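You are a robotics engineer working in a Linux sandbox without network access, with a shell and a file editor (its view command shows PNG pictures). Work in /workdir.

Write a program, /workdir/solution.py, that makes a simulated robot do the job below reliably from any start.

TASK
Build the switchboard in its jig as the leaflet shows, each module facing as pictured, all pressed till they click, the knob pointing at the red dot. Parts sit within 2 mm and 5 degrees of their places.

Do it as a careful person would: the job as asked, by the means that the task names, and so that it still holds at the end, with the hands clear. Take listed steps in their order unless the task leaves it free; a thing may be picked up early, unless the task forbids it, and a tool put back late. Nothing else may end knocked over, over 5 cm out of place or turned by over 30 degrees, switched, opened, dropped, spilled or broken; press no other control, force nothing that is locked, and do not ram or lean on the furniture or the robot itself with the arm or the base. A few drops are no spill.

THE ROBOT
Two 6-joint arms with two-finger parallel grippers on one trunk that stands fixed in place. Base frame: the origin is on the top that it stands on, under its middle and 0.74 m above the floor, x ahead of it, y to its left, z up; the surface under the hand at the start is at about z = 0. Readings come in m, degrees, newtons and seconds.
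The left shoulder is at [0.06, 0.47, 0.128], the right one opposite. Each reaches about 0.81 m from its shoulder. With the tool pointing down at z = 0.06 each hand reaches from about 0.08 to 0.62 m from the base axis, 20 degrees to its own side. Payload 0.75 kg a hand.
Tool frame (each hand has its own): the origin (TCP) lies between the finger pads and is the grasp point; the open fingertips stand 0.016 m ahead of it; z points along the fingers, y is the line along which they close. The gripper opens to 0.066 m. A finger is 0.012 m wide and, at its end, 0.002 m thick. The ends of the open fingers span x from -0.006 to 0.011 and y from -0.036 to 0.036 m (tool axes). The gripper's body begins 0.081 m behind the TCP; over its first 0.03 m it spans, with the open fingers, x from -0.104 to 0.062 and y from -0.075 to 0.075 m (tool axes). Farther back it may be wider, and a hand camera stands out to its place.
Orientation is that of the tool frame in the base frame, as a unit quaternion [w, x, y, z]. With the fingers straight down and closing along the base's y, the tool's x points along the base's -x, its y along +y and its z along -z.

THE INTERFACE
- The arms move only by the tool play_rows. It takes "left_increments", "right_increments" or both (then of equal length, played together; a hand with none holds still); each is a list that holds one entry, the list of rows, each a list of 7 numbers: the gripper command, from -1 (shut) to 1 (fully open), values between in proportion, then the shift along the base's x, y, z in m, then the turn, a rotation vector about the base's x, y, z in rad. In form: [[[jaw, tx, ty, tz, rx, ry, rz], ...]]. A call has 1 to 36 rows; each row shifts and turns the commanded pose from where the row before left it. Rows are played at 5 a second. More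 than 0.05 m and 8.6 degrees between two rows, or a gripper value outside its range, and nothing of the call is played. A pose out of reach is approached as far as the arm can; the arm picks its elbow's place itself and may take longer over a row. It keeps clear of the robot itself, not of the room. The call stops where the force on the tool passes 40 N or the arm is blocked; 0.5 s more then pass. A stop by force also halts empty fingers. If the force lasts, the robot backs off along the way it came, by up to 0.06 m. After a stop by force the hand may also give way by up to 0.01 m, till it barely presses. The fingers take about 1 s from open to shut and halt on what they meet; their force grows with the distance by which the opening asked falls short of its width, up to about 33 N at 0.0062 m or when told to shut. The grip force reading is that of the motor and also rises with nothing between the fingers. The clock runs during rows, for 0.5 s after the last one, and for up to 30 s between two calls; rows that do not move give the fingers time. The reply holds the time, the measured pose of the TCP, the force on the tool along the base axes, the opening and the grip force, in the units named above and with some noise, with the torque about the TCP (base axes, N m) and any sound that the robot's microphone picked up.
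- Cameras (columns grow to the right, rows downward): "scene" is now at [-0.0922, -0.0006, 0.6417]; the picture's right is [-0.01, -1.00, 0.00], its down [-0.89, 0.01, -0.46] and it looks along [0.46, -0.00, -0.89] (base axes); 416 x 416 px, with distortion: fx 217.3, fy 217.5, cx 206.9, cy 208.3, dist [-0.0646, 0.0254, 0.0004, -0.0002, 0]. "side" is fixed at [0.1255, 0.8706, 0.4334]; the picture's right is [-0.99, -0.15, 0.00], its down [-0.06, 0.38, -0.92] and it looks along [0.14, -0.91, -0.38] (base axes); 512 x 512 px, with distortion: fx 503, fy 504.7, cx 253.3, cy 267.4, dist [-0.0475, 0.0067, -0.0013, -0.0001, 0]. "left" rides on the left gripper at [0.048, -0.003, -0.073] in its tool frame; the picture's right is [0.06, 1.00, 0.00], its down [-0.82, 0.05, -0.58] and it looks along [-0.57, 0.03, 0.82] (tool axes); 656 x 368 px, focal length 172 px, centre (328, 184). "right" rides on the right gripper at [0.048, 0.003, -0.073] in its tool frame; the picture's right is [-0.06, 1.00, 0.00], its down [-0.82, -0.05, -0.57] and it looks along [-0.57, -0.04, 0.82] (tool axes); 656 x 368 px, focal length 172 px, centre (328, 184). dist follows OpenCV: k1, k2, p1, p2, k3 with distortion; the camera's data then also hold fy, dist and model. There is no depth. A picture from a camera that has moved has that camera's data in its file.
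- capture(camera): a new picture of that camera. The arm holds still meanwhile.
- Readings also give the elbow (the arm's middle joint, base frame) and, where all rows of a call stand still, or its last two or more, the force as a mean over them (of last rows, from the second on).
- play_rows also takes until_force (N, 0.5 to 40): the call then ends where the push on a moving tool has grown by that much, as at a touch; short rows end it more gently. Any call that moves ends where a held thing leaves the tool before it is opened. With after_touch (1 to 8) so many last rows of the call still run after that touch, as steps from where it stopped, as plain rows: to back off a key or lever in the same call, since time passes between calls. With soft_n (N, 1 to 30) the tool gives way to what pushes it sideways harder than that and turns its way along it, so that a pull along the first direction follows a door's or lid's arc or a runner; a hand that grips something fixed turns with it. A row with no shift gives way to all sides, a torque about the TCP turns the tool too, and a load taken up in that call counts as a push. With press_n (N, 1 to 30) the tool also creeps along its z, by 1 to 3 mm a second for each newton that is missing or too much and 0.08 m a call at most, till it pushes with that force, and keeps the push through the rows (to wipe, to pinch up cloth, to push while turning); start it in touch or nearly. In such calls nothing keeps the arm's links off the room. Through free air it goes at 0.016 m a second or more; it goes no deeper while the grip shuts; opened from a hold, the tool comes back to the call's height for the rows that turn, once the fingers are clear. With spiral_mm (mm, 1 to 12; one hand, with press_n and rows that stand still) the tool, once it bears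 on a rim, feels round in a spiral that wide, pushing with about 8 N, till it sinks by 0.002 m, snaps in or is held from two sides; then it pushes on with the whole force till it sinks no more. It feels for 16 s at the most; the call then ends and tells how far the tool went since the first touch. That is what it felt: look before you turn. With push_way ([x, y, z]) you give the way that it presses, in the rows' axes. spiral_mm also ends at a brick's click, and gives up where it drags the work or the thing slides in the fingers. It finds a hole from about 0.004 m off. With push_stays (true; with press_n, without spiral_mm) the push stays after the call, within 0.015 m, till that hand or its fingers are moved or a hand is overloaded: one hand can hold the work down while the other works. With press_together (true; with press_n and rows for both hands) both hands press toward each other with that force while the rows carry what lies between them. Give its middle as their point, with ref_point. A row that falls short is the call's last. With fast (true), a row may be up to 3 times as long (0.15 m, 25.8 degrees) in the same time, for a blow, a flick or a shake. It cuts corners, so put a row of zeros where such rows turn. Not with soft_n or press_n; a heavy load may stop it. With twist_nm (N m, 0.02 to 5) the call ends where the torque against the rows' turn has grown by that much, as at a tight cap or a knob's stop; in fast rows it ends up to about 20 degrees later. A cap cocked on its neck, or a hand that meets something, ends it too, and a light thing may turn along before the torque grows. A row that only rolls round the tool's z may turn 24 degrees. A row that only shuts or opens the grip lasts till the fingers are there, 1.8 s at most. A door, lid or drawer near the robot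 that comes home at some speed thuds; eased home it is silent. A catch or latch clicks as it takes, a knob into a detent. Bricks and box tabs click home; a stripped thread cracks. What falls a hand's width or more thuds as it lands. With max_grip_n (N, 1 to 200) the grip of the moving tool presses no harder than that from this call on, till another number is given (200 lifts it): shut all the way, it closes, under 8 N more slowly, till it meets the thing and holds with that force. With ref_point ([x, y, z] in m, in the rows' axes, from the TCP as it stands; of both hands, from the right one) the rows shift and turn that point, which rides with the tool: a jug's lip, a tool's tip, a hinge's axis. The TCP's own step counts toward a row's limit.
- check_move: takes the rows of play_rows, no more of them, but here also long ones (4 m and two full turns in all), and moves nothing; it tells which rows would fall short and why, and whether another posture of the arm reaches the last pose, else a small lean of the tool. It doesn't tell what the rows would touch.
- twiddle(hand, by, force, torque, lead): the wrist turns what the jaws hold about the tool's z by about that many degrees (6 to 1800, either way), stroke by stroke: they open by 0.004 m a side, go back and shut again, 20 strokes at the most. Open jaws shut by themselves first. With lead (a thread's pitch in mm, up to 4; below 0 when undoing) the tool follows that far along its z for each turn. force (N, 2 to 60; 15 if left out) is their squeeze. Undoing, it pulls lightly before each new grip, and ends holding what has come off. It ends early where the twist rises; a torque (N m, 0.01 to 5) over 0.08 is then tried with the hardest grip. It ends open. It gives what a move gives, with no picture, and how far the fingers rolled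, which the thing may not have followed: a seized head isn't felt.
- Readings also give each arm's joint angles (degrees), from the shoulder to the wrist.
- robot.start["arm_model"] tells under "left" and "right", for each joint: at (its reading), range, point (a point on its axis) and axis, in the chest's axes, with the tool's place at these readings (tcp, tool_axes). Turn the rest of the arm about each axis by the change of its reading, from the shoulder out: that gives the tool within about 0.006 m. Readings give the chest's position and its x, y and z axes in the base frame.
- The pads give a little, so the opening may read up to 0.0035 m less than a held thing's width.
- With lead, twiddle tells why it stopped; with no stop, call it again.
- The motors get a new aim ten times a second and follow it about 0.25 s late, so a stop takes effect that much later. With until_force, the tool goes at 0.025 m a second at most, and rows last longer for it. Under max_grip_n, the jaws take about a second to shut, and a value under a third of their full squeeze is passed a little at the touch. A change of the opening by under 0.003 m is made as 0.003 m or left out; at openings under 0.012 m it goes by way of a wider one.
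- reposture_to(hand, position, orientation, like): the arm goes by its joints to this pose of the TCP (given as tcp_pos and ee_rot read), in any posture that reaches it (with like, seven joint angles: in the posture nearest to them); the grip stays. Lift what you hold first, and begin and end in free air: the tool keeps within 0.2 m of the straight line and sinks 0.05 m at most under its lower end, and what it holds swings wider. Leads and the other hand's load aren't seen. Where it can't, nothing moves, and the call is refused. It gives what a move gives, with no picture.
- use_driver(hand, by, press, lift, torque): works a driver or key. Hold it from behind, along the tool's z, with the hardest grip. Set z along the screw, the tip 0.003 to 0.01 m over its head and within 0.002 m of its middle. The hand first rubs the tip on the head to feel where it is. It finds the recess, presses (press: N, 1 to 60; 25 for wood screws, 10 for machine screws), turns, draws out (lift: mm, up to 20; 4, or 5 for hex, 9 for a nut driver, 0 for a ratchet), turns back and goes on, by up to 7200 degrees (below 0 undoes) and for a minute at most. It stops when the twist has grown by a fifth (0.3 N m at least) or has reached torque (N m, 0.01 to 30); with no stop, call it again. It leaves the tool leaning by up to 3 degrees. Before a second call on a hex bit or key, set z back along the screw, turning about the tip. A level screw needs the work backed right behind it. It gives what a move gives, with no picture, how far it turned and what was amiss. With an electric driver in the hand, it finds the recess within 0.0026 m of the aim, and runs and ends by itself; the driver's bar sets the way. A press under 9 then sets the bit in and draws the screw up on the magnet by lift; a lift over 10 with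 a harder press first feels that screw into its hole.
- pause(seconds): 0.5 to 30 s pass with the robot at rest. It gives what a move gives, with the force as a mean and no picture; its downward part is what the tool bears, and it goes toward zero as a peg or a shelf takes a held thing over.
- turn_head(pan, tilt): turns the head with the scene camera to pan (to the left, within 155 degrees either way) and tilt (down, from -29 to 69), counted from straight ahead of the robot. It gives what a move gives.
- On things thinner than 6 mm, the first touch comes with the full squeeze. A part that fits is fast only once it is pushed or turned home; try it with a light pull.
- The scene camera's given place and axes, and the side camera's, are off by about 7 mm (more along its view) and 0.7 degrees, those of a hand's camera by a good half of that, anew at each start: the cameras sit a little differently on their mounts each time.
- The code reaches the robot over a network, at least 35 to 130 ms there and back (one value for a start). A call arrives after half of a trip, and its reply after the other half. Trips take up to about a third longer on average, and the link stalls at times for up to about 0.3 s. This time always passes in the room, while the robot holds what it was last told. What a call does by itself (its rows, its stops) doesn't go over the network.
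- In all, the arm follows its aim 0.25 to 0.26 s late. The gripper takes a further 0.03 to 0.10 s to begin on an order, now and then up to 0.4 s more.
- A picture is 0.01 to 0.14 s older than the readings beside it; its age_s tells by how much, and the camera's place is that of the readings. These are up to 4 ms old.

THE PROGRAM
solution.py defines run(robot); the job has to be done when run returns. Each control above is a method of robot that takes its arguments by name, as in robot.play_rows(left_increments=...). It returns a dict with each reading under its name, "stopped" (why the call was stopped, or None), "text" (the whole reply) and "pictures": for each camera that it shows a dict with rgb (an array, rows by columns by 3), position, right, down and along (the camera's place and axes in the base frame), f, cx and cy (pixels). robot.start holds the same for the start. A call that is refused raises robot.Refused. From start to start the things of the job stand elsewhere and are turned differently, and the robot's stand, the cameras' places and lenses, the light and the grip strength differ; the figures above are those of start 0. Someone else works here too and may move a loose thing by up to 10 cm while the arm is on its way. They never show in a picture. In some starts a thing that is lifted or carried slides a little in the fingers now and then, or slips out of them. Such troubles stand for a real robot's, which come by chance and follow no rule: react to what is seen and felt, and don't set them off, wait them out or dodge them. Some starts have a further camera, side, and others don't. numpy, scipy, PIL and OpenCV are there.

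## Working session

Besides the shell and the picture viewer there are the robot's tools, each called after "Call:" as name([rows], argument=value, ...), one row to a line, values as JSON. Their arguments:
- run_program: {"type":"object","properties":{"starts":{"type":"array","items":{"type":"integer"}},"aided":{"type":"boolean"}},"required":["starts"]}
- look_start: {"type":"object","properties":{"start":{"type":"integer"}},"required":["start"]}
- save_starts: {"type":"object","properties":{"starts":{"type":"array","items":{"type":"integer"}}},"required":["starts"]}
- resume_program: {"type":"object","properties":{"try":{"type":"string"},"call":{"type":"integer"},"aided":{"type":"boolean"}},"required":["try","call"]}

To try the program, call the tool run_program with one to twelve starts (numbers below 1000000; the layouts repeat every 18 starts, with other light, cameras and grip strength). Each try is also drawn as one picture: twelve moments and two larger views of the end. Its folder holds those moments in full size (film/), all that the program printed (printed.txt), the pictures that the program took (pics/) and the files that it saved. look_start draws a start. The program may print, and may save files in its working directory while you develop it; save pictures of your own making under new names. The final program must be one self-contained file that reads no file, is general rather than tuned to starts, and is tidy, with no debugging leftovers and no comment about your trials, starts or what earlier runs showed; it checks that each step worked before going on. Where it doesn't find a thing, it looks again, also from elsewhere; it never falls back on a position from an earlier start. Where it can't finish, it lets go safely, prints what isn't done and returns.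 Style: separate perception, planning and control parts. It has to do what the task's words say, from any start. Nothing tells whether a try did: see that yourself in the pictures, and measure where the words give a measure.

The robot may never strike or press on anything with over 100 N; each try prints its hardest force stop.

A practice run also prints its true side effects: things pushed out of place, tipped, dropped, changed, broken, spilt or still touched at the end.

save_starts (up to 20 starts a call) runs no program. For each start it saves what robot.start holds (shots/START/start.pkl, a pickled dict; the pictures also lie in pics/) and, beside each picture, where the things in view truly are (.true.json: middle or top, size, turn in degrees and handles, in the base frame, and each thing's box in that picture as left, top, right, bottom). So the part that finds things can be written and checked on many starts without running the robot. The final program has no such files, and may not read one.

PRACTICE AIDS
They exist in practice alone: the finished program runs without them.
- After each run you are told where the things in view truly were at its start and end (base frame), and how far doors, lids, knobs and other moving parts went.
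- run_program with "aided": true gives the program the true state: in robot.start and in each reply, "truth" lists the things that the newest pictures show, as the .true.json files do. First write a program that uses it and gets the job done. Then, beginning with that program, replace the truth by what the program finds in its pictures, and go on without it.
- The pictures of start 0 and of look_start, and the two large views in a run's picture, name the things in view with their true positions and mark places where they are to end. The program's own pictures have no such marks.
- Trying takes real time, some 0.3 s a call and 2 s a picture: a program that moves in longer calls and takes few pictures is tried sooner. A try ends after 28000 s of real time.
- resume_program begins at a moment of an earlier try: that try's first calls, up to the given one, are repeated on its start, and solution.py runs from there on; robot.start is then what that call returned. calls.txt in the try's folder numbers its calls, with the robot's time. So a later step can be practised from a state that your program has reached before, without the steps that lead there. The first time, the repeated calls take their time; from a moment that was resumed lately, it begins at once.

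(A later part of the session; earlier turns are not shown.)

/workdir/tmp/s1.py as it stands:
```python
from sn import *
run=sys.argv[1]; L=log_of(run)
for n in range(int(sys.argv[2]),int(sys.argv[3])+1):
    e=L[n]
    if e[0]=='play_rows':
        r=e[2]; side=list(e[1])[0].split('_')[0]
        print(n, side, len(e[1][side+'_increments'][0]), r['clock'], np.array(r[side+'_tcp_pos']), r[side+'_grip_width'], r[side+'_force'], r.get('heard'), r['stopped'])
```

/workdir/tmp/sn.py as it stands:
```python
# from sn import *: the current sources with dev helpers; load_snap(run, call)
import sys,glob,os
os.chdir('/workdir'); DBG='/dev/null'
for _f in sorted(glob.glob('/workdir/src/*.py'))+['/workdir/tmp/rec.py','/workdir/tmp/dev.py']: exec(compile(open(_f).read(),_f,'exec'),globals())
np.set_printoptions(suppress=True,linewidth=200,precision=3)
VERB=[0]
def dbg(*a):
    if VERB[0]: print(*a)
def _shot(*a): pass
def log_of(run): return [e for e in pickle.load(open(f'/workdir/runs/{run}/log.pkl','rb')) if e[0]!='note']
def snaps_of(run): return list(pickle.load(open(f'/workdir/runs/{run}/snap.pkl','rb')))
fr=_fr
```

Call:
run_program(starts=[100,101,103,104,106,107])

```text
start 100: the program ran to its end; ended at 942 s after 566 calls; force stops 0; side effects: none; picture: runs/043_start100/film.png
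truly, at the start (base frame, m): module grid middle [0.15, 0.081, 0.005], turned 79.0 degrees; pilot light middle [0.279, -0.337, 0.011], turned 148.0 degrees; rocker switch middle [0.221, -0.202, 0.011], turned 132.0 degrees; rocker switch middle [0.129, -0.341, 0.011], turned 54.0 degrees; rocker switch middle [0.322, -0.171, 0.011], turned 98.0 degrees; fan regulator middle [0.479, -0.334, 0.019], turned -92.0 degrees; outlet module middle [0.404, -0.238, 0.015], turned -117.0 degrees; regulator knob middle [0.486, -0.257, 0.007], turned 142.0 degrees; face plate middle [0.473, 0.422, 0.005], turned -50.0 degrees; switchboard leaflet middle [0.636, -0.046, 0.133], turned -94.0 degrees
truly, at the end (base frame, m): module grid middle [0.337, 0.021, 0.035], turned -90.0 degrees; pilot light middle [0.337, 0.101, 0.038], turned 90.0 degrees; rocker switch middle [0.337, 0.055, 0.039], turned -90.0 degrees; rocker switch middle [0.337, 0.032, 0.039], turned -90.0 degrees; rocker switch middle [0.337, 0.078, 0.039], turned -90.0 degrees; fan regulator middle [0.338, -0.002, 0.041], turned -90.0 degrees; outlet module middle [0.338, -0.048, 0.037], turned -90.0 degrees; regulator knob middle [0.338, -0.002, 0.059], turned -88.0 degrees; face plate middle [0.337, 0.021, 0.045], turned -90.0 degrees
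Mishap: the grid is not in the fingers as it should be
Mishap: the left arm was stopped
Mishap: the left arm was stopped
Mishap: the left arm was stopped
Mishap: the left arm was stopped
Mishap: the right arm was stopped
Mishap: the plate is not held fit for seating
Mishap: the left arm was stopped
Mishap: the left arm was stopped

start 101: the program ran to its end; ended at 676 s after 376 calls; force stops 0; side effects: none; picture: runs/043_start101/film.png
truly, at the start (base frame, m): module grid middle [0.138, 0.192, 0.005], turned -166.0 degrees; pilot light middle [0.148, -0.005, 0.011], turned -124.0 degrees; rocker switch middle [0.179, -0.256, 0.011], turned -68.0 degrees; rocker switch middle [0.292, -0.329, 0.011], turned -157.0 degrees; rocker switch middle [0.281, -0.19, 0.011], turned 12.0 degrees; fan regulator middle [0.349, -0.485, 0.019], turned -8.0 degrees; outlet module middle [0.379, -0.275, 0.015], turned 97.0 degrees; regulator knob middle [0.409, 0.013, 0.007], turned -169.0 degrees; face plate middle [0.347, 0.389, 0.005], turned 10.0 degrees; switchboard leaflet middle [0.552, -0.032, 0.133], turned -89.0 degrees
truly, at the end (base frame, m): module grid middle [0.288, 0.02, 0.035], turned -90.0 degrees; pilot light middle [0.288, 0.101, 0.038], turned -90.0 degrees; rocker switch middle [0.288, 0.055, 0.039], turned -89.0 degrees; rocker switch middle [0.286, -0.046, 0.031], turned -2.0 degrees; rocker switch middle [0.288, 0.078, 0.039], turned -90.0 degrees; fan regulator middle [0.349, -0.485, 0.019], turned -8.0 degrees; outlet module middle [0.379, -0.275, 0.015], turned 97.0 degrees; regulator knob middle [0.409, 0.013, 0.007], turned -169.0 degrees; face plate middle [0.347, 0.389, 0.005], turned 10.0 degrees
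Mishap: the left arm was stopped
Mishap: the left arm was stopped
Mishap: the right arm was stopped
Not done: rocker, regulator, outlet, plate, knob (the rocker was not found)

start 103: the program ran to its end; ended at 833 s after 519 calls; force stops 0; side effects: none; picture: runs/043_start103/film.png
truly, at the start (base frame, m): module grid middle [0.151, 0.255, 0.005], turned 149.0 degrees; pilot light middle [0.463, -0.227, 0.011], turned 115.0 degrees; rocker switch middle [0.233, -0.259, 0.011], turned -33.0 degrees; rocker switch middle [0.323, -0.436, 0.011], turned 136.0 degrees; rocker switch middle [0.457, -0.103, 0.011], turned 103.0 degrees; fan regulator middle [0.288, -0.53, 0.019], turned -26.0 degrees; outlet module middle [0.339, -0.315, 0.015], turned -82.0 degrees; regulator knob middle [0.473, -0.377, 0.007], turned -22.0 degrees; face plate middle [0.502, 0.205, 0.005], turned -88.0 degrees; switchboard leaflet middle [0.611, -0.172, 0.133], turned -88.0 degrees
truly, at the end (base frame, m): module grid middle [0.338, -0.08, 0.035], turned -90.0 degrees; pilot light middle [0.338, 0.0, 0.038], turned 90.0 degrees; rocker switch middle [0.338, -0.046, 0.039], turned -91.0 degrees; rocker switch middle [0.338, -0.069, 0.039], turned -90.0 degrees; rocker switch middle [0.338, -0.023, 0.039], turned -91.0 degrees; fan regulator middle [0.338, -0.103, 0.041], turned -90.0 degrees; outlet module middle [0.338, -0.149, 0.037], turned -90.0 degrees; regulator knob middle [0.338, -0.103, 0.059], turned -94.0 degrees; face plate middle [0.338, -0.08, 0.045], turned -90.0 degrees; green spool middle [0.449, 0.79, 0.031], turned -180.0 degrees
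Mishap: the right arm was stopped
Mishap: the right arm was stopped
Mishap: the right arm was stopped
Mishap: the right arm was stopped
Mishap: the right arm was stopped
Mishap: the right arm was stopped

start 104: the program ran to its end; ended at 833 s after 540 calls; force stops 0; side effects: none; picture: runs/043_start104/film.png
truly, at the start (base frame, m): module grid middle [0.39, -0.211, 0.005], turned -15.0 degrees; pilot light middle [0.216, 0.348, 0.011], turned 116.0 degrees; rocker switch middle [0.289, 0.133, 0.011], turned 56.0 degrees; rocker switch middle [0.259, 0.227, 0.011], turned 177.0 degrees; rocker switch middle [0.18, 0.146, 0.011], turned 171.0 degrees; fan regulator middle [-0.006, 0.157, 0.019], turned -142.0 degrees; outlet module middle [0.132, 0.223, 0.015], turned -81.0 degrees; regulator knob middle [0.046, 0.293, 0.007], turned -57.0 degrees; face plate middle [0.131, -0.273, 0.005], turned 163.0 degrees
truly, at the end (base frame, m): module grid middle [0.162, -0.021, 0.035], turned 90.0 degrees; pilot light middle [0.162, -0.101, 0.038], turned 90.0 degrees; rocker switch middle [0.162, -0.055, 0.039], turned 90.0 degrees; rocker switch middle [0.162, -0.032, 0.039], turned 90.0 degrees; rocker switch middle [0.162, -0.078, 0.039], turned 90.0 degrees; fan regulator middle [0.285, -0.063, 0.019], turned 150.0 degrees; outlet module middle [0.132, 0.223, 0.015], turned -81.0 degrees; regulator knob middle [0.046, 0.293, 0.007], turned -57.0 degrees; face plate middle [0.131, -0.273, 0.005], turned 163.0 degrees
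Mishap: the right arm was stopped
Mishap: the right arm was stopped
Mishap: the right arm was stopped
Mishap: the right arm fell short
Mishap: the right arm fell short
Mishap: the right arm fell short
Mishap: the right arm fell short
Mishap: the right arm fell short
Mishap: the right arm fell short
Mishap: the left arm fell short
Mishap: the left arm fell short
Mishap: the left arm fell short
Mishap: the left arm fell short
Mishap: the left arm fell short
Mishap: the left arm fell short
Mishap: the left arm was stopped
Mishap: the right arm fell short
Not done: regulator, outlet, plate, knob (too many mishaps)

start 106: the program ran to its end; ended at 747 s after 466 calls; force stops 0; side effects: none; picture: runs/043_start106/film.png
truly, at the start (base frame, m): module grid middle [0.101, 0.167, 0.005], turned -76.0 degrees; pilot light middle [0.114, -0.153, 0.011], turned 12.0 degrees; rocker switch middle [0.142, -0.078, 0.011], turned 17.0 degrees; rocker switch middle [0.056, -0.304, 0.017], turned 104.0 degrees; rocker switch middle [0.214, -0.16, 0.011], turned -133.0 degrees; fan regulator middle [0.255, -0.292, 0.019], turned 90.0 degrees; outlet module middle [0.369, -0.166, 0.015], turned -122.0 degrees; regulator knob middle [0.371, -0.024, 0.007], turned -163.0 degrees; face plate middle [0.265, 0.311, 0.005], turned -96.0 degrees; switchboard leaflet middle [0.522, 0.152, 0.133], turned -86.0 degrees
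truly, at the end (base frame, m): module grid middle [0.238, 0.02, 0.035], turned -90.0 degrees; pilot light middle [0.238, 0.101, 0.038], turned 90.0 degrees; rocker switch middle [0.238, 0.032, 0.039], turned -90.0 degrees; rocker switch middle [0.238, 0.055, 0.039], turned -90.0 degrees; rocker switch middle [0.238, 0.078, 0.039], turned -90.0 degrees; fan regulator middle [0.238, -0.003, 0.041], turned -90.0 degrees; outlet module middle [0.238, -0.049, 0.037], turned -90.0 degrees; regulator knob middle [0.238, -0.003, 0.059], turned -90.0 degrees; face plate middle [0.238, 0.02, 0.045], turned -90.0 degrees; switchboard leaflet middle [0.522, 0.152, 0.133], turned -86.0 degrees
Mishap: the left arm was stopped
Mishap: the right arm was stopped

start 107: the program ran to its end; ended at 820 s after 510 calls; force stops 0; side effects: none; picture: runs/043_start107/film.png
truly, at the start (base frame, m): module grid middle [0.146, 0.301, 0.005], turned -8.0 degrees; pilot light middle [0.239, -0.223, 0.011], turned 4.0 degrees; rocker switch middle [0.227, -0.037, 0.011], turned 150.0 degrees; rocker switch middle [0.212, -0.375, 0.011], turned -88.0 degrees; rocker switch middle [0.259, -0.137, 0.011], turned 177.0 degrees; fan regulator middle [0.408, -0.363, 0.019], turned 123.0 degrees; outlet module middle [0.392, -0.247, 0.015], turned -84.0 degrees; regulator knob middle [0.33, -0.135, 0.007], turned -175.0 degrees; face plate middle [0.401, 0.403, 0.005], turned -90.0 degrees; switchboard leaflet middle [0.582, -0.069, 0.133], turned -98.0 degrees
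truly, at the end (base frame, m): module grid middle [0.338, 0.07, 0.035], turned -90.0 degrees; pilot light middle [0.338, 0.151, 0.038], turned 90.0 degrees; rocker switch middle [0.338, 0.128, 0.039], turned -89.0 degrees; rocker switch middle [0.338, 0.082, 0.039], turned -89.0 degrees; rocker switch middle [0.338, 0.105, 0.039], turned -89.0 degrees; fan regulator middle [0.338, 0.047, 0.041], turned -89.0 degrees; outlet module middle [0.338, 0.001, 0.037], turned -90.0 degrees; regulator knob middle [0.338, 0.047, 0.059], turned -90.0 degrees; face plate middle [0.338, 0.07, 0.045], turned 90.0 degrees
Mishap: the right arm fell short
Mishap: the left arm was stopped
Mishap: the left arm was stopped
Mishap: the left arm was stopped
Mishap: the regulator is not where it was
Mishap: the right arm was stopped
Mishap: the left arm was stopped
```

```bash
cd /workdir && grep -n "knob" runs/043_start103/dbg.txt | head -5; awk '/PICK .* knob/{f=1} f' runs/043_start103/dbg.txt | cut -c1-170 | head -70
```

```text
23:#39 72s examine knob [ 0.48  -0.362] 0.52
24:#39 72s    recognise [ 0.481 -0.367] -> knob 1.27 (0.482,-0.367,0.002) upright y-21
337:#447 729s PICK right knob (0.482,-0.367,0.002) upright y-21 lean 1 w25 
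338:#449 733s    refit knob -> knob 0.92 [ 0.3  0.5  0.1 -1.8 -0.  -3.4]
339:#451 735s    refit knob -> knob 0.73 [-0.1  0.4 -1.6 -1.5  0.2  0.6]
#447 729s PICK right knob (0.482,-0.367,0.002) upright y-21 lean 1 w25 
#449 733s    refit knob -> knob 0.92 [ 0.3  0.5  0.1 -1.8 -0.  -3.4]
#451 735s    refit knob -> knob 0.73 [-0.1  0.4 -1.6 -1.5  0.2  0.6]
#453 738s   jaw 0 -> 23.8
#455 740s    held knob -> 0.97 slip [ 0.3 -0.2  0.   0.2  0.7 -0.5]
#455 740s SEAT right knob
#457 745s DROPPED knob call [-1, 0.6204441022908316] row 7 tcp [0.385, -0.1798, 0.1533] seat [ 0.345 -0.095  0.052] 0.0
#457 745s !!! MISHAP <run_path>.Mishap: the right arm was stopped ['_persist', '_fit', '_move', 'seat', 'travel', '_drive', 'follow_joints', '_send']
#459 746s examine knob [ 0.393 -0.172] 2.0
#459 746s    fallen knob [ 0.393 -0.172] -> None
#461 752s examine knob [-0.064 -0.081] 0.48
#464 760s examine knob [-0.067  0.369] 0.46
#466 763s examine knob [-0.07   0.081] 0.31
#469 771s examine knob [-0.064 -0.369] 0.26
#471 774s examine knob [ 0.155 -0.402] 0.13
#473 778s examine knob [ 0.32  -0.702] 0.21
#475 780s examine knob [ 0.209 -0.699] 0.14
#477 782s examine knob [ 0.195 -0.59 ] 0.13
#477 782s    recognise [ 0.175 -0.571] -> None
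#477 782s    recognise [ 0.223 -0.547] -> None
#479 784s examine knob [ 0.294 -0.575] 0.11
#479 784s    recognise [ 0.271 -0.556] -> None
#479 784s    recognise [ 0.319 -0.529] -> None
#481 788s examine knob [ 0.306 -0.314] 0.13
#481 788s    recognise [ 0.283 -0.355] -> None
#483 790s examine knob [ 0.39  -0.296] 0.11
#483 790s    recognise [ 0.373 -0.331] -> None
#485 792s examine knob [ 0.418 -0.108] 0.14
#487 795s examine knob [ 0.41  -0.251] 0.58
#487 795s    recognise [ 0.414 -0.268] -> knob 1.28 (0.411,-0.255,0.003) upright y-52
#487 795s PICK right knob (0.411,-0.255,0.003) upright y-52 lean 2 w25 
#489 800s    refit knob -> knob 0.68 [ 0.5  1.2 -4.9 -1.1  0.2  0.6]
#491 801s    refit knob -> knob 0.62 [0.3 0.  0.1 0.  0.1 2.2]
#493 805s   jaw 0 -> 23.8
#495 806s    held knob -> 0.89 slip [-0.4 -0.4 -0.  -0.3  0.4 -5.4]
#495 806s SEAT right knob
#497 810s    held knob -> 0.95 slip [ 0.   0.  -0.  -0.1  0.3  0. ]
#497 810s    sight board [ 0.3 -0.1 -0.8 -0.1 -0.1 -0.1] part in board [21.5  0.6 87.7 -0.3 -0.5  0.1]
#498 811s       step 1 to z 82.0 err [-0.5  1.8  0.9 -0.2  0.1] [ 4.9  7.1 -0.7]
#499 812s       step 3 to z 73.0 err [ 0.8 -1.8 -1.1  0.   0.2] [2.5 3.9 1.2]
#500 812s    held knob -> 0.96 slip [ 0.1 -0.  -0.  -0.   0.5 -0. ]
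#500 812s    sight board [ 0.1  0.   0.1  0.1 -0.   0.1] part in board [23.7 -1.8 71.9 -0.3 -0.2  0.1]
#501 813s       step nudge err [ 0.5 -0.4 -0.4  0.1 -0.4  0.1] [-0.8 -1.8 -0.4]
#502 814s       step nudge err [ 0.3 -0.   1.4  0.  -0.4  0.1] [ 0.7 -0.4  1.9]
#503 815s       step nudge err [-0.5  0.3  0.2  0.1 -0.4  0.1] [-1.6 -2.5  1.2]
#504 816s       step nudge err [ 0.2 -0.3  0.9 -0.1 -0.6  0.2] [-0.7 -0.5  1.9]
#505 817s       step nudge err [-0.1  0.1  1.5 -0.1 -0.6  0. ] [0.1 0.5 2.4]
#506 818s       step nudge err [-0.5  0.4  1.9 -0.1 -0.6  0. ] [0.6 0.3 2.6]
#507 818s       step nudge err [-0.4  0.1  1.4 -0.2 -0.8  0.1] [-1.9 -2.2  1. ]
#508 819s       step nudge err [-0.2  0.5  2.1 -0.1 -1.   0.1] [-3.4 -3.8  0.9]
#509 819s    held knob -> 0.90 slip [ 0.1  0.  -0.  -0.1  0.7  0.1]
#509 819s    sight board [ 0.5 -0.1  0.4  0.  -0.5 -0. ] part in board [22.9  0.4 56.8 -1.  -1.5  0.1]
#516 826s   pushed [ 1.2  0.5 -2.9  0.  -0.2  0.2] [ 7.9  7.9 18.8] clicks 8 pops 0
#516 826s   let go (0.347,-0.094,0.049) upright y-90 [ 7.9  7.9 18.8]
#517 827s   jaw 34 -> 32.8
#518 829s SECURED knob
#519 832s END cpu 84s
```

```bash
cd /workdir && grep -v "step\|sight\|held\|jaw\|bear" runs/043_start104/dbg.txt | awk '/PICK .* regulator/{f=1} f' | cut -c1-200 | head -90
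```

```text
#452 689s PICK left regulator (-0.003,0.158,-0.000) upright y-143 lean 54 w45 
#455 700s    refit regulator -> regulator 0.97 [-2.4 -2.   1.3 -1.1  0.6  0.2]
#457 702s    refit regulator -> regulator 0.95 [-0.4 -1.1  1.  -1.3  0.8 -0.3]
#461 707s PUT left regulator (0.290,0.120,0.000) upright y-120
#469 718s   let go (0.291,0.119,-0.001) upright y-120 [-1.1  0.8  4.1]
#471 721s PICK left regulator (0.291,0.120,-0.001) upright y-120 lean 15 w45 
#473 729s    refit regulator -> regulator 1.00 [ 2.9  2.9  0.6  1.  -0.1  0.4]
#475 730s    refit regulator -> regulator 0.98 [-0.5 -0.5  0.1  0.8  0.1 -0.3]
#479 736s SEAT left regulator
#482 743s !!! MISHAP <run_path>.Shortfall: the left arm fell short ['_persist', '_fit', '_move', 'seat', '_enter', 'go', 'follow', 'follow_joints', '_send']
#482 743s SEAT left regulator
#485 745s !!! MISHAP <run_path>.Shortfall: the left arm fell short ['_persist', '_fit', '_move', 'seat', '_enter', 'go', 'follow', 'follow_joints', '_send']
#485 745s SEAT left regulator
#488 748s !!! MISHAP <run_path>.Shortfall: the left arm fell short ['_persist', '_fit', '_move', 'seat', '_enter', 'go', 'follow', 'follow_joints', '_send']
#488 748s SEAT left regulator
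#491 751s !!! MISHAP <run_path>.Shortfall: the left arm fell short ['_persist', '_fit', '_move', 'seat', '_enter', 'go', 'follow', 'follow_joints', '_send']
#491 751s SEAT left regulator
#494 754s !!! MISHAP <run_path>.Shortfall: the left arm fell short ['_persist', '_fit', '_move', 'seat', '_enter', 'go', 'follow', 'follow_joints', '_send']
#494 754s SEAT left regulator
#497 757s !!! MISHAP <run_path>.Shortfall: the left arm fell short ['_persist', '_fit', '_move', 'seat', '_enter', 'go', 'follow', 'follow_joints', '_send']
#497 757s SEAT left regulator
#499 761s DROPPED regulator call [-1, 0.5661733019687392] row 1 tcp [0.166, 0.0087, 0.1689] seat [0.168 0.006 0.022] 0.0
#499 761s !!! MISHAP <run_path>.Mishap: the left arm was stopped ['_persist', '_fit', '_move', 'seat', 'travel', '_drive', 'follow_joints', '_send']
#501 763s examine rocker [0.168 0.007] 2.0
#501 763s    fallen regulator [0.168 0.007] -> regulator 1.37 (0.169,0.004,0.022) upright y91 tilt 3
#501 763s PICK right regulator (0.168,0.005,0.022) upright y91 lean 12 w45 
#504 779s    refit regulator -> regulator 0.98 [ 0.6  2.3  1.5  3.4 -1.2 -0.5]
#506 781s    refit regulator -> regulator 0.97 [ 0.1  0.5 -0.2 -0.  -0.   0.1]
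#510 786s PUT right regulator (0.290,-0.060,0.000) upright y150
#517 796s   let go (0.291,-0.060,0.000) upright y150 [1.5 0.3 7.3]
#519 800s PICK right regulator (0.291,-0.060,0.000) upright y150 lean 15 w45 
#521 802s    refit regulator -> regulator 0.99 [-1.1 -0.4 -0.3  0.6  1.3  0.1]
#523 804s    refit regulator -> regulator 0.96 [ 0.1  0.1 -0.   0.6  0.9 -0. ]
#527 809s SEAT right regulator
#530 814s !!! MISHAP <run_path>.Shortfall: the right arm fell short ['_persist', '_fit', '_move', 'seat', '_enter', 'go', 'follow', 'follow_joints', '_send']
#530 814s PUT right regulator (0.290,-0.060,0.000) upright y150
#537 824s   let go (0.290,-0.059,0.000) upright y150 [ 0.8 -0.6  7.4]
#540 833s END cpu 74s
```

```bash
cd /workdir && ls runs/043_start104; awk '$1>="#479" && $1<="#486"' runs/043_start104/dbg.txt | grep "^#4[78][0-9] " | cut -c1-200; cd tmp; python3 s1.py 043_start104 480 483; python3 - <<'EOF'
from sn import *
L=log_of('043_start104')
for i in (482,485,530): print(L[i][2]['text'][:900]); print()
EOF
```

```text
calls.txt
dbg.txt
film
film.png
log.pkl
pics
printed.txt
snap.pkl
solution.py
#479 736s    held regulator -> 0.95 slip [-0.1  0.1  0.   0.3  0.3 -0. ]
#479 736s SEAT left regulator
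#481 741s    held regulator -> 0.89 slip [-0.1 -0.1  0.   0.5 -0.7  0.1]
#481 741s    sight board [ 0.5 -2.  -0.  -0.4 -0.5 -0. ] part in board [22.6  0.7 85.   0.9 -0.1 -0.4]
#482 743s !!! MISHAP <run_path>.Shortfall: the left arm fell short ['_persist', '_fit', '_move', 'seat', '_enter', 'go', 'follow', 'follow_joints', '_send']
#482 743s SEAT left regulator
#484 744s    held regulator -> 0.94 slip [-0.  -0.   0.   0.1 -0.   0. ]
#484 744s    sight board [ 0.6 -1.6 -0.3 -0.2 -0.6  0. ] part in board [25.8  0.6 91.4  0.3  0.7 -0.1]
#485 745s !!! MISHAP <run_path>.Shortfall: the left arm fell short ['_persist', '_fit', '_move', 'seat', '_enter', 'go', 'follow', 'follow_joints', '_send']
#485 745s SEAT left regulator
480 left 25 741.3 [0.165 0.007 0.124] 0.0437 [0.1, 6.2, -1.0] None None
482 left 4 742.7 [0.165 0.009 0.119] 0.0437 [1.7, -6.8, 0.8] None None
483 left 4 744.2 [0.165 0.011 0.131] 0.0437 [-1.5, 5.2, -1.2] None None
clock: 742.7
left_tcp_pos: [0.1652, 0.0091, 0.1188]
left_ee_rot: [0.123, 0.691, 0.707, -0.09]
left_force: [1.7, -6.8, 0.8]
left_wrist_torque: [0.11, 0.05, -0.01]
left_grip_width: 0.0437
left_gripper_force: 32.8
left_joint angles: [76.7, 13.7, 0.0, 95.0, 1.3, 53.9, -12.7]
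left_elbow: [0.0899, 0.345, 0.4051]
left hand out of reach, approached as far as the arm can: row 3 (row 3: the arm would meet the robot's body; short by 0.004 m and 3.0 degrees)
right_tcp_pos: [0.3043, -0.4693, 0.2651]
right_ee_rot: [0.004, -0.001, 1.0, 0.018]
right_force: [0.9, -1.0, 0.0]
right_wrist_torque: [0.03, -0.01, 0.01]
right_grip_width: 0.0538
right_gripper_force: 0.0
right_joint angles: [-1.5, -21.6, 0.0, 104.8, 2.1, 96.5, -1.5]
right_elbow: [0.0049, -0.4689, 0.429]
left joints allow a turn about the tool's z of: [160.0, -180.0]
chest position: [0.0001, -0.0, 0.1281]
chest axes: [[1.0, 0.0, 0.0], [0.0, 1.0, 0

clock: 745.4
left_tcp_pos: [0.1654, 0.0105, 0.124]
left_ee_rot: [0.114, 0.688, 0.712, -0.085]
left_force: [2.0, -6.5, 0.4]
left_wrist_torque: [0.13, 0.14, 0.01]
left_grip_width: 0.0437
left_gripper_force: 33.1
left_joint angles: [76.6, 13.8, 0.0, 93.6, 1.4, 56.4, -12.1]
left_elbow: [0.09, 0.3441, 0.405]
left hand out of reach, approached as far as the arm can: row 2 (row 2: the arm would meet the robot's body; short by 0.006 m and 3.0 degrees)
right_tcp_pos: [0.304, -0.4692, 0.2652]
right_ee_rot: [0.004, -0.001, 1.0, 0.018]
right_force: [0.7, 1.1, 0.0]
right_wrist_torque: [0.0, 0.0, 0.02]
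right_grip_width: 0.0538
right_gripper_force: 0.0
right_joint angles: [-1.5, -21.6, 0.0, 104.8, 2.1, 96.5, -1.5]
right_elbow: [0.0049, -0.4689, 0.429]
left joints allow a turn about the tool's z of: [160.0, -180.0]
chest position: [0.0001, -0.0, 0.1281]
chest axes: [[1.0, 0.0, 0.0], [0.0, 1.0, 0.0], [0.

clock: 813.5
left_tcp_pos: [0.3079, 0.4649, 0.2691]
left_ee_rot: [-0.002, -0.017, 1.0, -0.002]
left_force: [0.7, -0.2, 0.3]
left_wrist_torque: [-0.02, 0.0, -0.03]
left_grip_width: 0.0655
left_gripper_force: 0.0
left_joint angles: [1.0, -20.4, 0.0, 103.0, 0.2, 97.6, 3.0]
left_elbow: [0.0109, 0.4711, 0.43]
right_tcp_pos: [0.1619, -0.0018, 0.1276]
right_ee_rot: [0.088, -0.695, 0.708, 0.087]
right_force: [-1.0, -5.2, -1.8]
right_wrist_torque: [0.16, -0.01, -0.05]
right_grip_width: 0.0439
right_gripper_force: 32.3
right_joint angles: [76.5, 16.3, 0.0, 88.7, 3.4, 61.2, -13.7]
right_elbow: [0.0929, -0.3321, 0.399]
right hand out of reach, approached as far as the arm can: row 1 (row 1: the arm would meet the robot's body; short by 0.013 m and 3.0 degrees)
right joints allow a turn about the tool's z of: [180.0, -160.0]
chest position: [0.0001, -0.0, 0.1281]
chest axes: [[1.0, 0.0, 0.0], [0.0, 1
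```

```bash
cd /workdir/tmp && cat sn.py && cat ov.py && python3 ov.py 043_start103 489,491,495,497,500,509 3 45
```

```text
# from sn import *: the current sources with dev helpers; load_snap(run, call)
import sys,glob,os
os.chdir('/workdir'); DBG='/dev/null'
for _f in sorted(glob.glob('/workdir/src/*.py'))+['/workdir/tmp/rec.py','/workdir/tmp/dev.py']: exec(compile(open(_f).read(),_f,'exec'),globals())
np.set_printoptions(suppress=True,linewidth=200,precision=3)
VERB=[0]
def dbg(*a):
    if VERB[0]: print(*a)
def _shot(*a): pass
def log_of(run): return [e for e in pickle.load(open(f'/workdir/runs/{run}/log.pkl','rb')) if e[0]!='note']
def snaps_of(run): return list(pickle.load(open(f'/workdir/runs/{run}/snap.pkl','rb')))
fr=_fr
# ov.py run first last [cols] : overlays of the fits noted for pictures in a range of calls
import sys; sys.path.insert(0,'/workdir/tmp')
from dv import *
run=sys.argv[1]; sel=sys.argv[2]; cols=int(sys.argv[3]) if len(sys.argv)>3 else 3; half=int(sys.argv[4]) if len(sys.argv)>4 else 110
want=set()
for w in sel.split(','):
    a,_,b=w.partition('-'); want|=set(range(int(a),int(b or a)+1))
n=-1; shots={}
for e in load(run):
    if e[0]!='note':
        n+=1
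        if e[0]=='capture' and n in want: shots[n]=[e,None,[],'']
    elif e[2][0]=='fit' and n in shots: shots[n][1]=e[2][1]; shots[n][2]+=e[2][3]; shots[n][3]+=e[2][2]+' '
ims=[]
for n,(e,fr,things,tag) in shots.items():
    pic=list(unpack(e[2])['pictures'].values())[0]; v=View(pic,fr); sc=1500/cols/(2*half*1.3)
    im=np.ascontiguousarray(draw(v,[(SHAPES[k],f) for k,f in things],sc))
    c=v.project(carry(things[0][1],SHAPES[things[0][0]].centre)) if things else np.array(v.hidden.shape[::-1])/2
    H,W=v.hidden.shape; hw=min(int(half*1.3),W//2); hh=min(half,H//2); c=np.clip(c,(hw,hh),(W-hw,H-hh))
    im=im[int((c[1]-hh)*sc):int((c[1]+hh)*sc),int((c[0]-hw)*sc):int((c[0]+hw)*sc)].copy()
    cv2.putText(im,f'{n} {tag} {[k for k,_ in things]}',(4,16),0,.55,(0,255,255),1); ims.append(im)
sheet(ims,cols)
```

View /workdir/tmp/a.png

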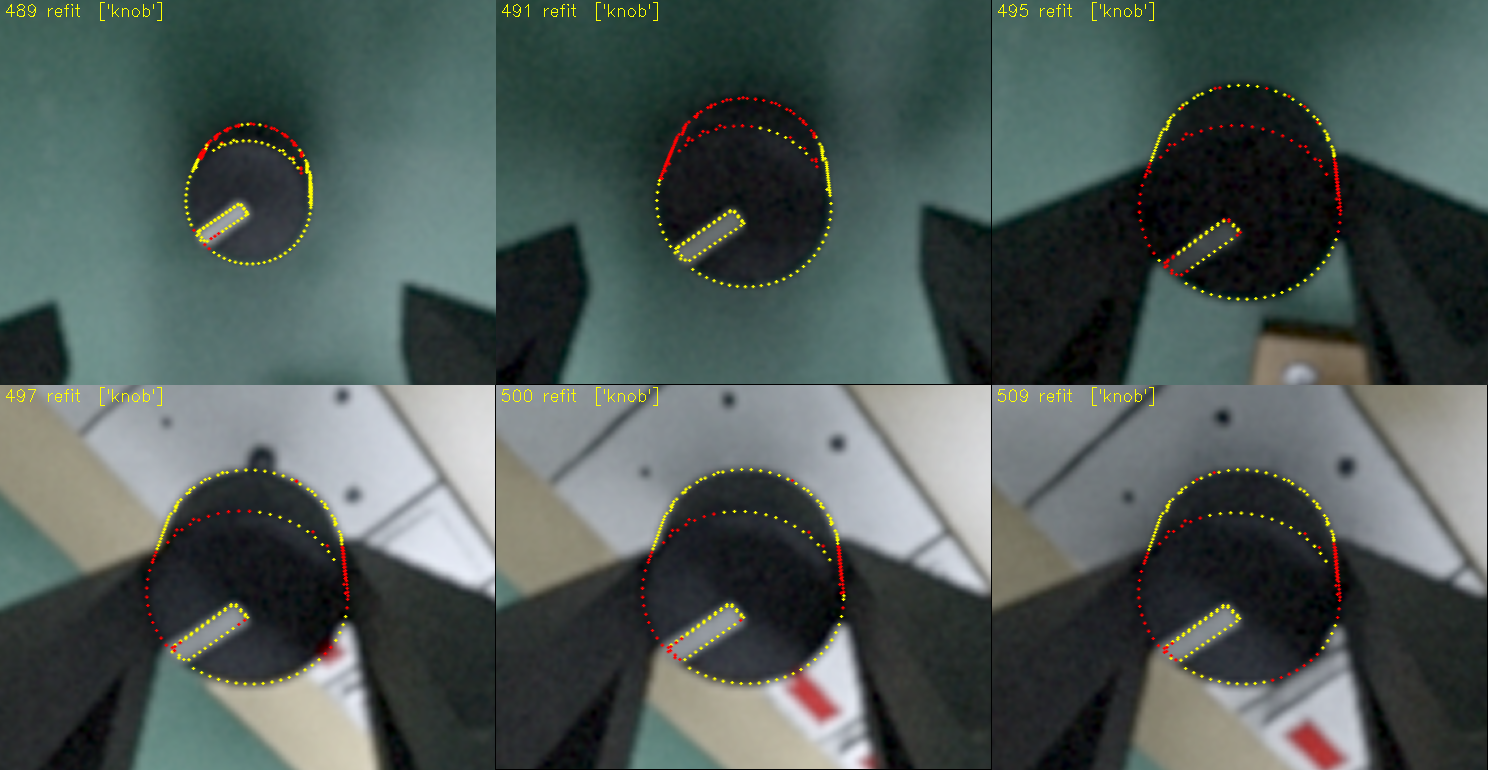

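```bash
cd /workdir && cat src/f_chain.py && cat src/d_vision.py
```

```text
# ======================================================================================
# Kinematics: the arms as drawn, and as the hand cameras show them to be
# ======================================================================================

def spin(axis, angles):
    """Rotation matrices about the x, y or z axis (0, 1, 2) for an array of angles."""
    angles = np.asarray(angles, float)
    i, j = (axis + 1) % 3, (axis + 2) % 3
    matrices = np.zeros(angles.shape + (3, 3))
    matrices[..., axis, axis] = 1
    matrices[..., i, i] = matrices[..., j, j] = np.cos(angles)
    matrices[..., j, i], matrices[..., i, j] = np.sin(angles), -np.sin(angles)
    return matrices


class Chain:
    """One arm. Its joints: heading, shoulder, elbow, forearm roll, wrist pitch and wrist roll."""

    def __init__(self, start, side):
        model = start["arm_model"][side]
        points = np.array(model["point"] + [model["tcp"]]) + start["chest position"]
        self.shoulder = points[1]
        self.upper, self.fore, self.hand = (length(points[j] - points[i]) for i, j in ((1, 3), (3, 5), (5, 7)))
        outward, inward = 62, 75.6
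        self.lowest = np.array([-(inward if side == "left" else outward), -175, 23, -110, 20, -167]) * DEG
        self.highest = np.array([outward if side == "left" else inward, -13, 158, 110, 119, 167]) * DEG

    def margins(self, joints):
        """How far each joint is from the nearer end of its range; negative beyond it."""
        return np.minimum(joints - self.lowest, self.highest - joints)

    def links(self, joints):
        """The upper arm and the forearm as vectors, and the tool's rotation, for arrays of joints."""
        q = np.moveaxis(joints, -1, 0)
        upper = spin(2, q[0]) @ spin(1, q[1])
        fore = upper @ spin(1, q[2])
        tool = fore @ spin(0, q[3]) @ spin(1, q[4]) @ spin(0, q[5]) @ spin(1, np.pi / 2)
        return self.upper * upper[..., 0], self.fore * fore[..., 0], tool

    def forward(self, joints):
        upper, fore, tool = self.links(joints)
        return pose(self.shoulder + upper + fore + self.hand * tool[..., 2], tool)

    def solve(self, frames):
        """The joints for tool poses, elbow up; a pose out of reach gives a straight elbow."""
        wrist = frames[..., :3, 3] - self.hand * frames[..., :3, 2] - self.shoulder
        heading = np.arctan2(wrist[..., 1], wrist[..., 0])
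        out, up = np.hypot(wrist[..., 0], wrist[..., 1]), wrist[..., 2]
        cosine = (out ** 2 + up ** 2 - self.upper ** 2 - self.fore ** 2) / (2 * self.upper * self.fore)
        elbow = np.arccos(np.clip(cosine, -1, 1))
        shoulder = -np.arctan2(up, out) - np.arctan2(self.fore * np.sin(elbow), self.upper + self.fore * np.cos(elbow))
        rest = spin(1, -shoulder - elbow) @ spin(2, -heading) @ frames[..., :3, :3] @ spin(1, -np.pi / 2)
        return np.stack([heading, shoulder, elbow, np.arctan2(rest[..., 1, 0], -rest[..., 2, 0]),
                         np.arccos(np.clip(rest[..., 0, 0], -1, 1)),
                         np.arctan2(rest[..., 0, 1], rest[..., 0, 2])], axis=-1)

    def tip_slopes(self, joints):
        """How the fingertips shift and turn with each joint."""
        return difference(self.forward(joints + 1e-5 * np.eye(6)) @ PINCH, self.forward(joints) @ PINCH) / 1e-5

    def loads(self, joints):
        """The torque of the arm's weight about each joint, as a share of the most it can be."""
        q = np.moveaxis(joints, -1, 0)
        slope = q[1] + q[2]
        hand = np.cos(slope) * np.cos(q[4]) - np.sin(slope) * np.sin(q[4]) * np.cos(q[3])
        elbow = 0.85 * np.cos(slope) + 0.15 * hand
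        pitch = np.cos(slope) * np.cos(q[4]) * np.cos(q[3]) - np.sin(slope) * np.sin(q[4])
        roll = -np.cos(slope) * np.sin(q[4]) * np.sin(q[3])
        return np.stack([0 * slope, 0.58 * np.cos(q[1]) + 0.42 * elbow, elbow, roll, pitch, 0 * slope], axis=-1)


class ArmModel:
    """Turns an arm's readings into the true pose of its tool, learning from what its camera sees."""

    DOUBT = np.r_[np.full(6, 3 * DEG), np.full(4, 2 * DEG), np.full(6, 8 * MM), np.full(2, 0.5 * DEG)]

    def __init__(self, chain):
        self.chain = chain
        self.errors = np.zeros(len(self.DOUBT))
        self.sightings = []

    @property
    def shoulder(self):
        return self.chain.shoulder + self._parts(self.errors)[2]

    def _parts(self, errors):
        """Zero errors of the joints, their bending under load, the base's and the tool's offset."""
        return errors[:6], np.r_[0, errors[6:10], 0], errors[10:13], pose(errors[13:16], turn([*errors[16:], 0]))

    def tool(self, joints, errors=None):
        zero, bending, base, tip = self._parts(self.errors if errors is None else errors)
        return pose(base) @ self.chain.forward(joints + zero + bending * self.chain.loads(joints)) @ tip

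    def joints(self, tools):
        zero, bending, base, tip = self._parts(self.errors)
        joints = self.chain.solve(pose(-base) @ tools @ inverse(tip)) - zero
        return joints - bending * self.chain.loads(joints - bending * self.chain.loads(joints))

    def learn(self, joints, in_tool, expected, doubt):
        """Takes in that a thing seen at in_tool should stand at expected, within a covariance."""
        self.sightings.append((joints, in_tool, expected, np.linalg.inv(np.linalg.cholesky(doubt))))
        joints, in_tool, expected, whitening = (np.array(column) for column in zip(*self.sightings))

        def misfit(errors):
            return np.einsum("nij,nj->ni", whitening, difference(self.tool(joints, errors) @ in_tool, expected))

        for _ in range(3):
            now = misfit(self.errors)
            trust = np.repeat(1 / (1 + np.sum(now ** 2, axis=1) / 25), 6)
            slopes = np.array([(misfit(self.errors + 1e-3 * step) - now).ravel() / 1e-3
                               for step in np.diag(self.DOUBT)])
            pull = (slopes * trust) @ now.ravel() + self.errors / self.DOUBT
            self.errors -= self.DOUBT * np.linalg.solve((slopes * trust) @ slopes.T + np.eye(len(pull)), pull)
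# ======================================================================================
# Perception: cameras and the fitting of shapes to the edges in a picture
# ======================================================================================

class View:
    """A picture with the pose (x right, y down, z along) and the lens of its camera."""

    def __init__(self, picture, frame=None):
        self.rgb = np.asarray(picture["rgb"], np.float32)
        axes = np.array([picture["right"], picture["down"], picture["along"]], float).T
        stated = pose(picture["position"], Rotation.from_matrix(axes).as_matrix())
        self.frame = stated if frame is None else frame
        self.focal = np.array([picture["f"], picture.get("fy", picture["f"])], float)
        self.middle = np.array([picture["cx"], picture["cy"]], float) - 0.5
        self.distortion = np.array(picture.get("dist", np.zeros(5)), float)
        self.hidden = np.zeros(self.rgb.shape[:2], np.uint8)
        self.eye = self.frame[:3, 3]

    @cached_property
    def tints(self):
        """Red and blue against green, and brightness, as logarithms relative to the green table."""
        image = np.log(cv2.GaussianBlur(self.rgb, (0, 0), 0.6) + 8)
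        hue, brightness = image[..., [0, 2]] - image[..., [1]], image.mean(axis=2)
        table_hue = TABLE_HUE
        for tolerance in (0.22, 0.15):
            table = (np.linalg.norm(hue - table_hue, axis=2) < tolerance) & (self.hidden == 0) & (brightness > 3.3)
            table_hue = np.median(hue[table], axis=0) if table.any() else table_hue
        usual = np.median(brightness[table] if table.any() else brightness)
        total, weight = (cv2.GaussianBlur(np.float32(table * layer), (0, 0), 15) for layer in (brightness, 1))
        return np.float32(np.dstack([hue - table_hue, brightness - (total + 0.02 * usual) / (weight + 0.02)]))

    def project(self, points):
        local = (np.asarray(points) - self.eye) @ self.frame[:3, :3]
        flat = local[..., :2] / np.maximum(local[..., 2:], 1e-4)
        if self.distortion.any():
            k1, k2, p1, p2, k3 = self.distortion
            x, y = flat[..., 0], flat[..., 1]
            r2 = np.minimum(x * x + y * y, 4.0)
            gain = 1 + r2 * (k1 + r2 * (k2 + r2 * k3))
            flat = np.stack([x * gain + 2 * p1 * x * y + p2 * (r2 + 2 * x * x),
                             y * gain + 2 * p2 * x * y + p1 * (r2 + 2 * y * y)], axis=-1)
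        return flat * self.focal + self.middle

    def rays(self, pixels):
        flat = (np.asarray(pixels, float).reshape(-1, 2) - self.middle) / self.focal
        if self.distortion.any():
            flat = cv2.undistortPoints(flat[:, None], np.eye(3), self.distortion)[:, 0]
        return unit(np.c_[flat, np.ones(len(flat))]) @ self.frame[:3, :3].T

    def sample(self, pixels, image=None):
        """Colours at an array of pixel positions whose last axis is (column, row)."""
        image = self.rgb if image is None else image
        where = pixels.reshape(len(pixels), -1, 2).astype(np.float32)
        values = cv2.remap(image, where, None, cv2.INTER_LINEAR, borderMode=cv2.BORDER_REPLICATE)
        return values.reshape(pixels.shape[:-1] + image.shape[2:])

    def tints_at(self, points):
        """The tints seen at an array of points, and which of the points are in sight."""
        pixels = self.project(points)
        return self.sample(pixels, self.tints), self.shows(pixels)

    def shows(self, pixels, margin=2):
        """Which pixel positions lie in the picture and are not hidden by the fingers."""
        rows, columns = self.hidden.shape
        u, v = np.round(pixels[..., 0]), np.round(pixels[..., 1])
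        inside = (u >= margin) & (u < columns - margin) & (v >= margin) & (v < rows - margin)
        u, v = np.clip(u, 0, columns - 1).astype(int), np.clip(v, 0, rows - 1).astype(int)
        return inside & (self.hidden[v, u] == 0)


def shade(normal_z):
    """How bright a face looks under light from above, by the upward part of its normal."""
    return 0.58 + 0.42 * np.clip(normal_z, -0.3, 1)


def trace(eye, rays, things):
    """Distance, paint and upward part of the normal of what the rays meet; a miss is the table."""
    distance = np.full(len(rays), np.inf)
    paint, upward = np.full(len(rays), TABLE), np.ones(len(rays))
    for shape, frame in things:
        reach, face = shape.cast(carry(inverse(frame), eye), rays @ frame[:3, :3])
        nearer = reach < distance
        distance[nearer] = reach[nearer]
        paint[nearer] = shape.face_paint[face[nearer]]
        upward[nearer] = shape.normals[face[nearer]] @ frame[2, :3]
    return distance, paint, upward


class Outline:
    """The edge samples of a shape that a view should show as clean steps in colour.

    Where shade may turn a step round, and all over a shape in the hand's shadow, any step will do.
    """

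    def __init__(self, view, shape, frame, others=(), shadowed=False):
        points, facing = shape.edge_points(carry(inverse(frame), view.eye))
        pixels = view.project(carry(frame, points))
        index = np.flatnonzero(facing & view.shows(pixels))
        self.index, self.points, self.tangents = index, points[index], shape.tangents[index]
        if len(index) == 0:
            return
        pixels, across = self.in_picture(view, frame)
        offsets = np.array([-1.8, -0.7, 0.0, 0.7, 1.8])
        probes = pixels[:, None] + offsets[:, None] * across[:, None]
        distance, paint, upward = trace(view.eye, view.rays(probes), [(shape, frame), *others])
        colour = (PAINT_COLOURS[paint] * shade(upward)[:, None]).reshape(len(index), len(offsets), 3)
        behind = distance.reshape(len(index), -1) - np.linalg.norm(carry(frame, self.points) - view.eye, axis=1)[:, None]
        in_sight = behind[:, 2] > -1.0 * MM - 2 * shape.fillets[index, 0]
        paint = paint.reshape(len(index), -1)
        if shadowed:
            paint[behind > 8 * MM], colour[behind > 8 * MM] = TABLE, PAINT_COLOURS[TABLE]
        self.contrast = colour[:, -1] - colour[:, 0]
        dimmed = colour * np.where(upward > 0.6, 1, 0.4).reshape(len(index), -1, 1)
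        either_way = shadowed | (np.sum(unit(self.contrast) * unit(dimmed[:, -1] - dimmed[:, 0]), axis=1) < 0.3)
        step = np.linalg.norm(self.contrast, axis=1)
        mixed = (np.linalg.norm(colour[:, 0] - colour[:, 1], axis=1)
                 + np.linalg.norm(colour[:, 3] - colour[:, 4], axis=1))
        keep = in_sight & (step > 20) & (mixed < 0.6 * step)
        keep &= view.shows(probes).all(axis=1)
        self.certainty = (np.minimum(step / 80, 1) * np.where(paint[:, 0] == paint[:, -1], 0.3, 1))[keep]
        self.index, self.points = self.index[keep], self.points[keep]
        self.tangents, self.contrast, self.either_way = self.tangents[keep], self.contrast[keep], either_way[keep]

    def __len__(self):
        return len(self.points)

    def in_picture(self, view, frame):
        """The samples' pixel positions and the directions across their edges."""
        pixels = view.project(carry(frame, self.points))
        along = unit(view.project(carry(frame, self.points + 0.2 * MM * self.tangents)) - pixels)
        return pixels, np.c_[-along[:, 1], along[:, 0]]

    def search(self, view, frame, reach):
        """How far across each sample the picture's matching edge lies, and how clear it is."""
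        pixels, across = self.in_picture(view, frame)
        steps = np.arange(-reach - 1.5, reach + 1.51, 0.5)
        along = np.c_[across[:, 1], -across[:, 0]]
        line = pixels[:, None] + steps[:, None] * across[:, None]
        colours = sum(view.sample(line + side * along[:, None]) for side in (-1, 0, 1)) / 3
        change = colours[:, 4:] + colours[:, 3:-1] - colours[:, 1:-3] - colours[:, :-4]
        steps = steps[2:-2]
        alike = np.maximum(np.sum(unit(change) * unit(self.contrast)[:, None], axis=2), self.either_way[:, None])
        response = np.linalg.norm(change, axis=2) * alike ** 2 * view.shows(line[:, 2:-2], margin=0)
        expected = np.minimum(np.linalg.norm(self.contrast, axis=1), np.where(self.either_way, 60, np.inf))
        is_peak = (response[:, 1:-1] >= response[:, :-2]) & (response[:, 1:-1] > response[:, 2:])
        clarity = response[:, 1:-1] / (response[:, 1:-1] + 0.3 * expected[:, None] + 4)
        merit = is_peak * clarity * np.exp(-0.5 * (steps[1:-1] / reach) ** 2)
        best, rows = merit.argmax(axis=1), np.arange(len(pixels))
        before, at, after = (response[rows, best + k] for k in range(3))
        fraction = 0.5 * (before - after) / np.minimum(before - 2 * at + after, -1e-6)
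        offset = steps[best + 1] + 0.5 * np.clip(fraction, -0.5, 0.5)
        return offset, np.where(merit[rows, best] > 0, clarity[rows, best], 0.0)

    def slopes(self, view, frame):
        """How each sample moves across its edge, in pixels, with a shift and turn of the shape."""
        pixels, across = self.in_picture(view, frame)
        world = carry(frame, self.points)
        by_shift = np.stack([np.sum((view.project(world + 1e-5 * axis) - pixels) * across, axis=1)
                             for axis in np.eye(3)], axis=1) / 1e-5
        return np.c_[by_shift, np.cross(world - frame[:3, 3], by_shift)]


class Fit:
    """A fitted pose, its information matrix and the share of the outline that agrees with it."""

    def __init__(self, frame, information=np.zeros((6, 6)), agreement=0.0, count=0):
        self.frame, self.information, self.agreement, self.count = frame, information, agreement, count
        self.evidence = count * (agreement - 0.4)


def fit_edges(view, shape, guess, doubt, others=(), reaches=(8, 5, 3, 2), shadowed=False):
    """Moves the shape from the guess, within its doubt (a covariance), onto the picture's edges."""
    frame, prior = guess, np.linalg.inv(doubt)
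    fit = Fit(guess)
    for reach in reaches:
        outline = Outline(view, shape, frame, others, shadowed)
        if len(outline) < 8:
            return Fit(guess)
        for _ in range(2):
            offset, clarity = outline.search(view, frame, reach)
            slopes = outline.slopes(view, frame)
            back, step = difference(guess, frame), np.zeros(6)
            worth = clarity ** 2 / 0.4 ** 2 * min(1.0, 60 / len(outline))
            for scale in np.geomspace(reach, max(0.5, reach / 4), 5):
                weight = worth / (1 + ((offset - slopes @ step) / scale) ** 2) ** 2
                information = slopes.T @ (weight[:, None] * slopes)
                step = np.linalg.solve(information + prior, slopes.T @ (weight * offset) + prior @ back)
            frame = moved(frame, step)
        agrees = (np.abs(offset - slopes @ step) < 0.9) & (clarity > 0.35)
        fit = Fit(frame, information, float(np.average(agrees, weights=outline.certainty)), outline.certainty.sum())
    return fit


def spread(shift, tilt, yaw=None, height=None):
    """The covariance of a pose from its standard deviations."""
    yaw, height = tilt if yaw is None else yaw, shift if height is None else height
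    return np.diag(np.square([shift, shift, height, tilt, tilt, yaw]))


def hide_fingers(view, tool, opening):
    """Marks the pixels behind the fingers of the hand that carries the camera."""
    for prism in finger_prisms(opening) + knuckle_prisms(opening):
        corners = np.clip(view.project(carry(tool, prism.corners)), -5000, 5000)
        cv2.fillConvexPoly(view.hidden, cv2.convexHull(np.round(corners).astype(np.int32)), 1)
    view.hidden = cv2.dilate(view.hidden, np.ones((5, 5), np.uint8))


def find_mount(picture, stated_mount, opening):
    """Where a hand camera truly sits in its tool frame, judged by the outline of the fingers."""
    view = View(picture, stated_mount)
    fingers = Shape(finger_prisms(opening), 1.5)
    fingers.keep_edges(fingers.points[:, 2] > np.where(fingers.points[:, 0] < 0, -22, -12) * MM)
    fits = [fit_edges(view, fingers, pose((x * MM, y * MM, 0)), spread(6 * MM, 0.15 * DEG), reaches=(10, 7, 4, 2))
            for x in (0, -4, 4) for y in (0, -4, 4)]
    best = max(fits, key=lambda fit: fit.agreement)
    return inverse(best.frame) @ stated_mount, best.agreement
```

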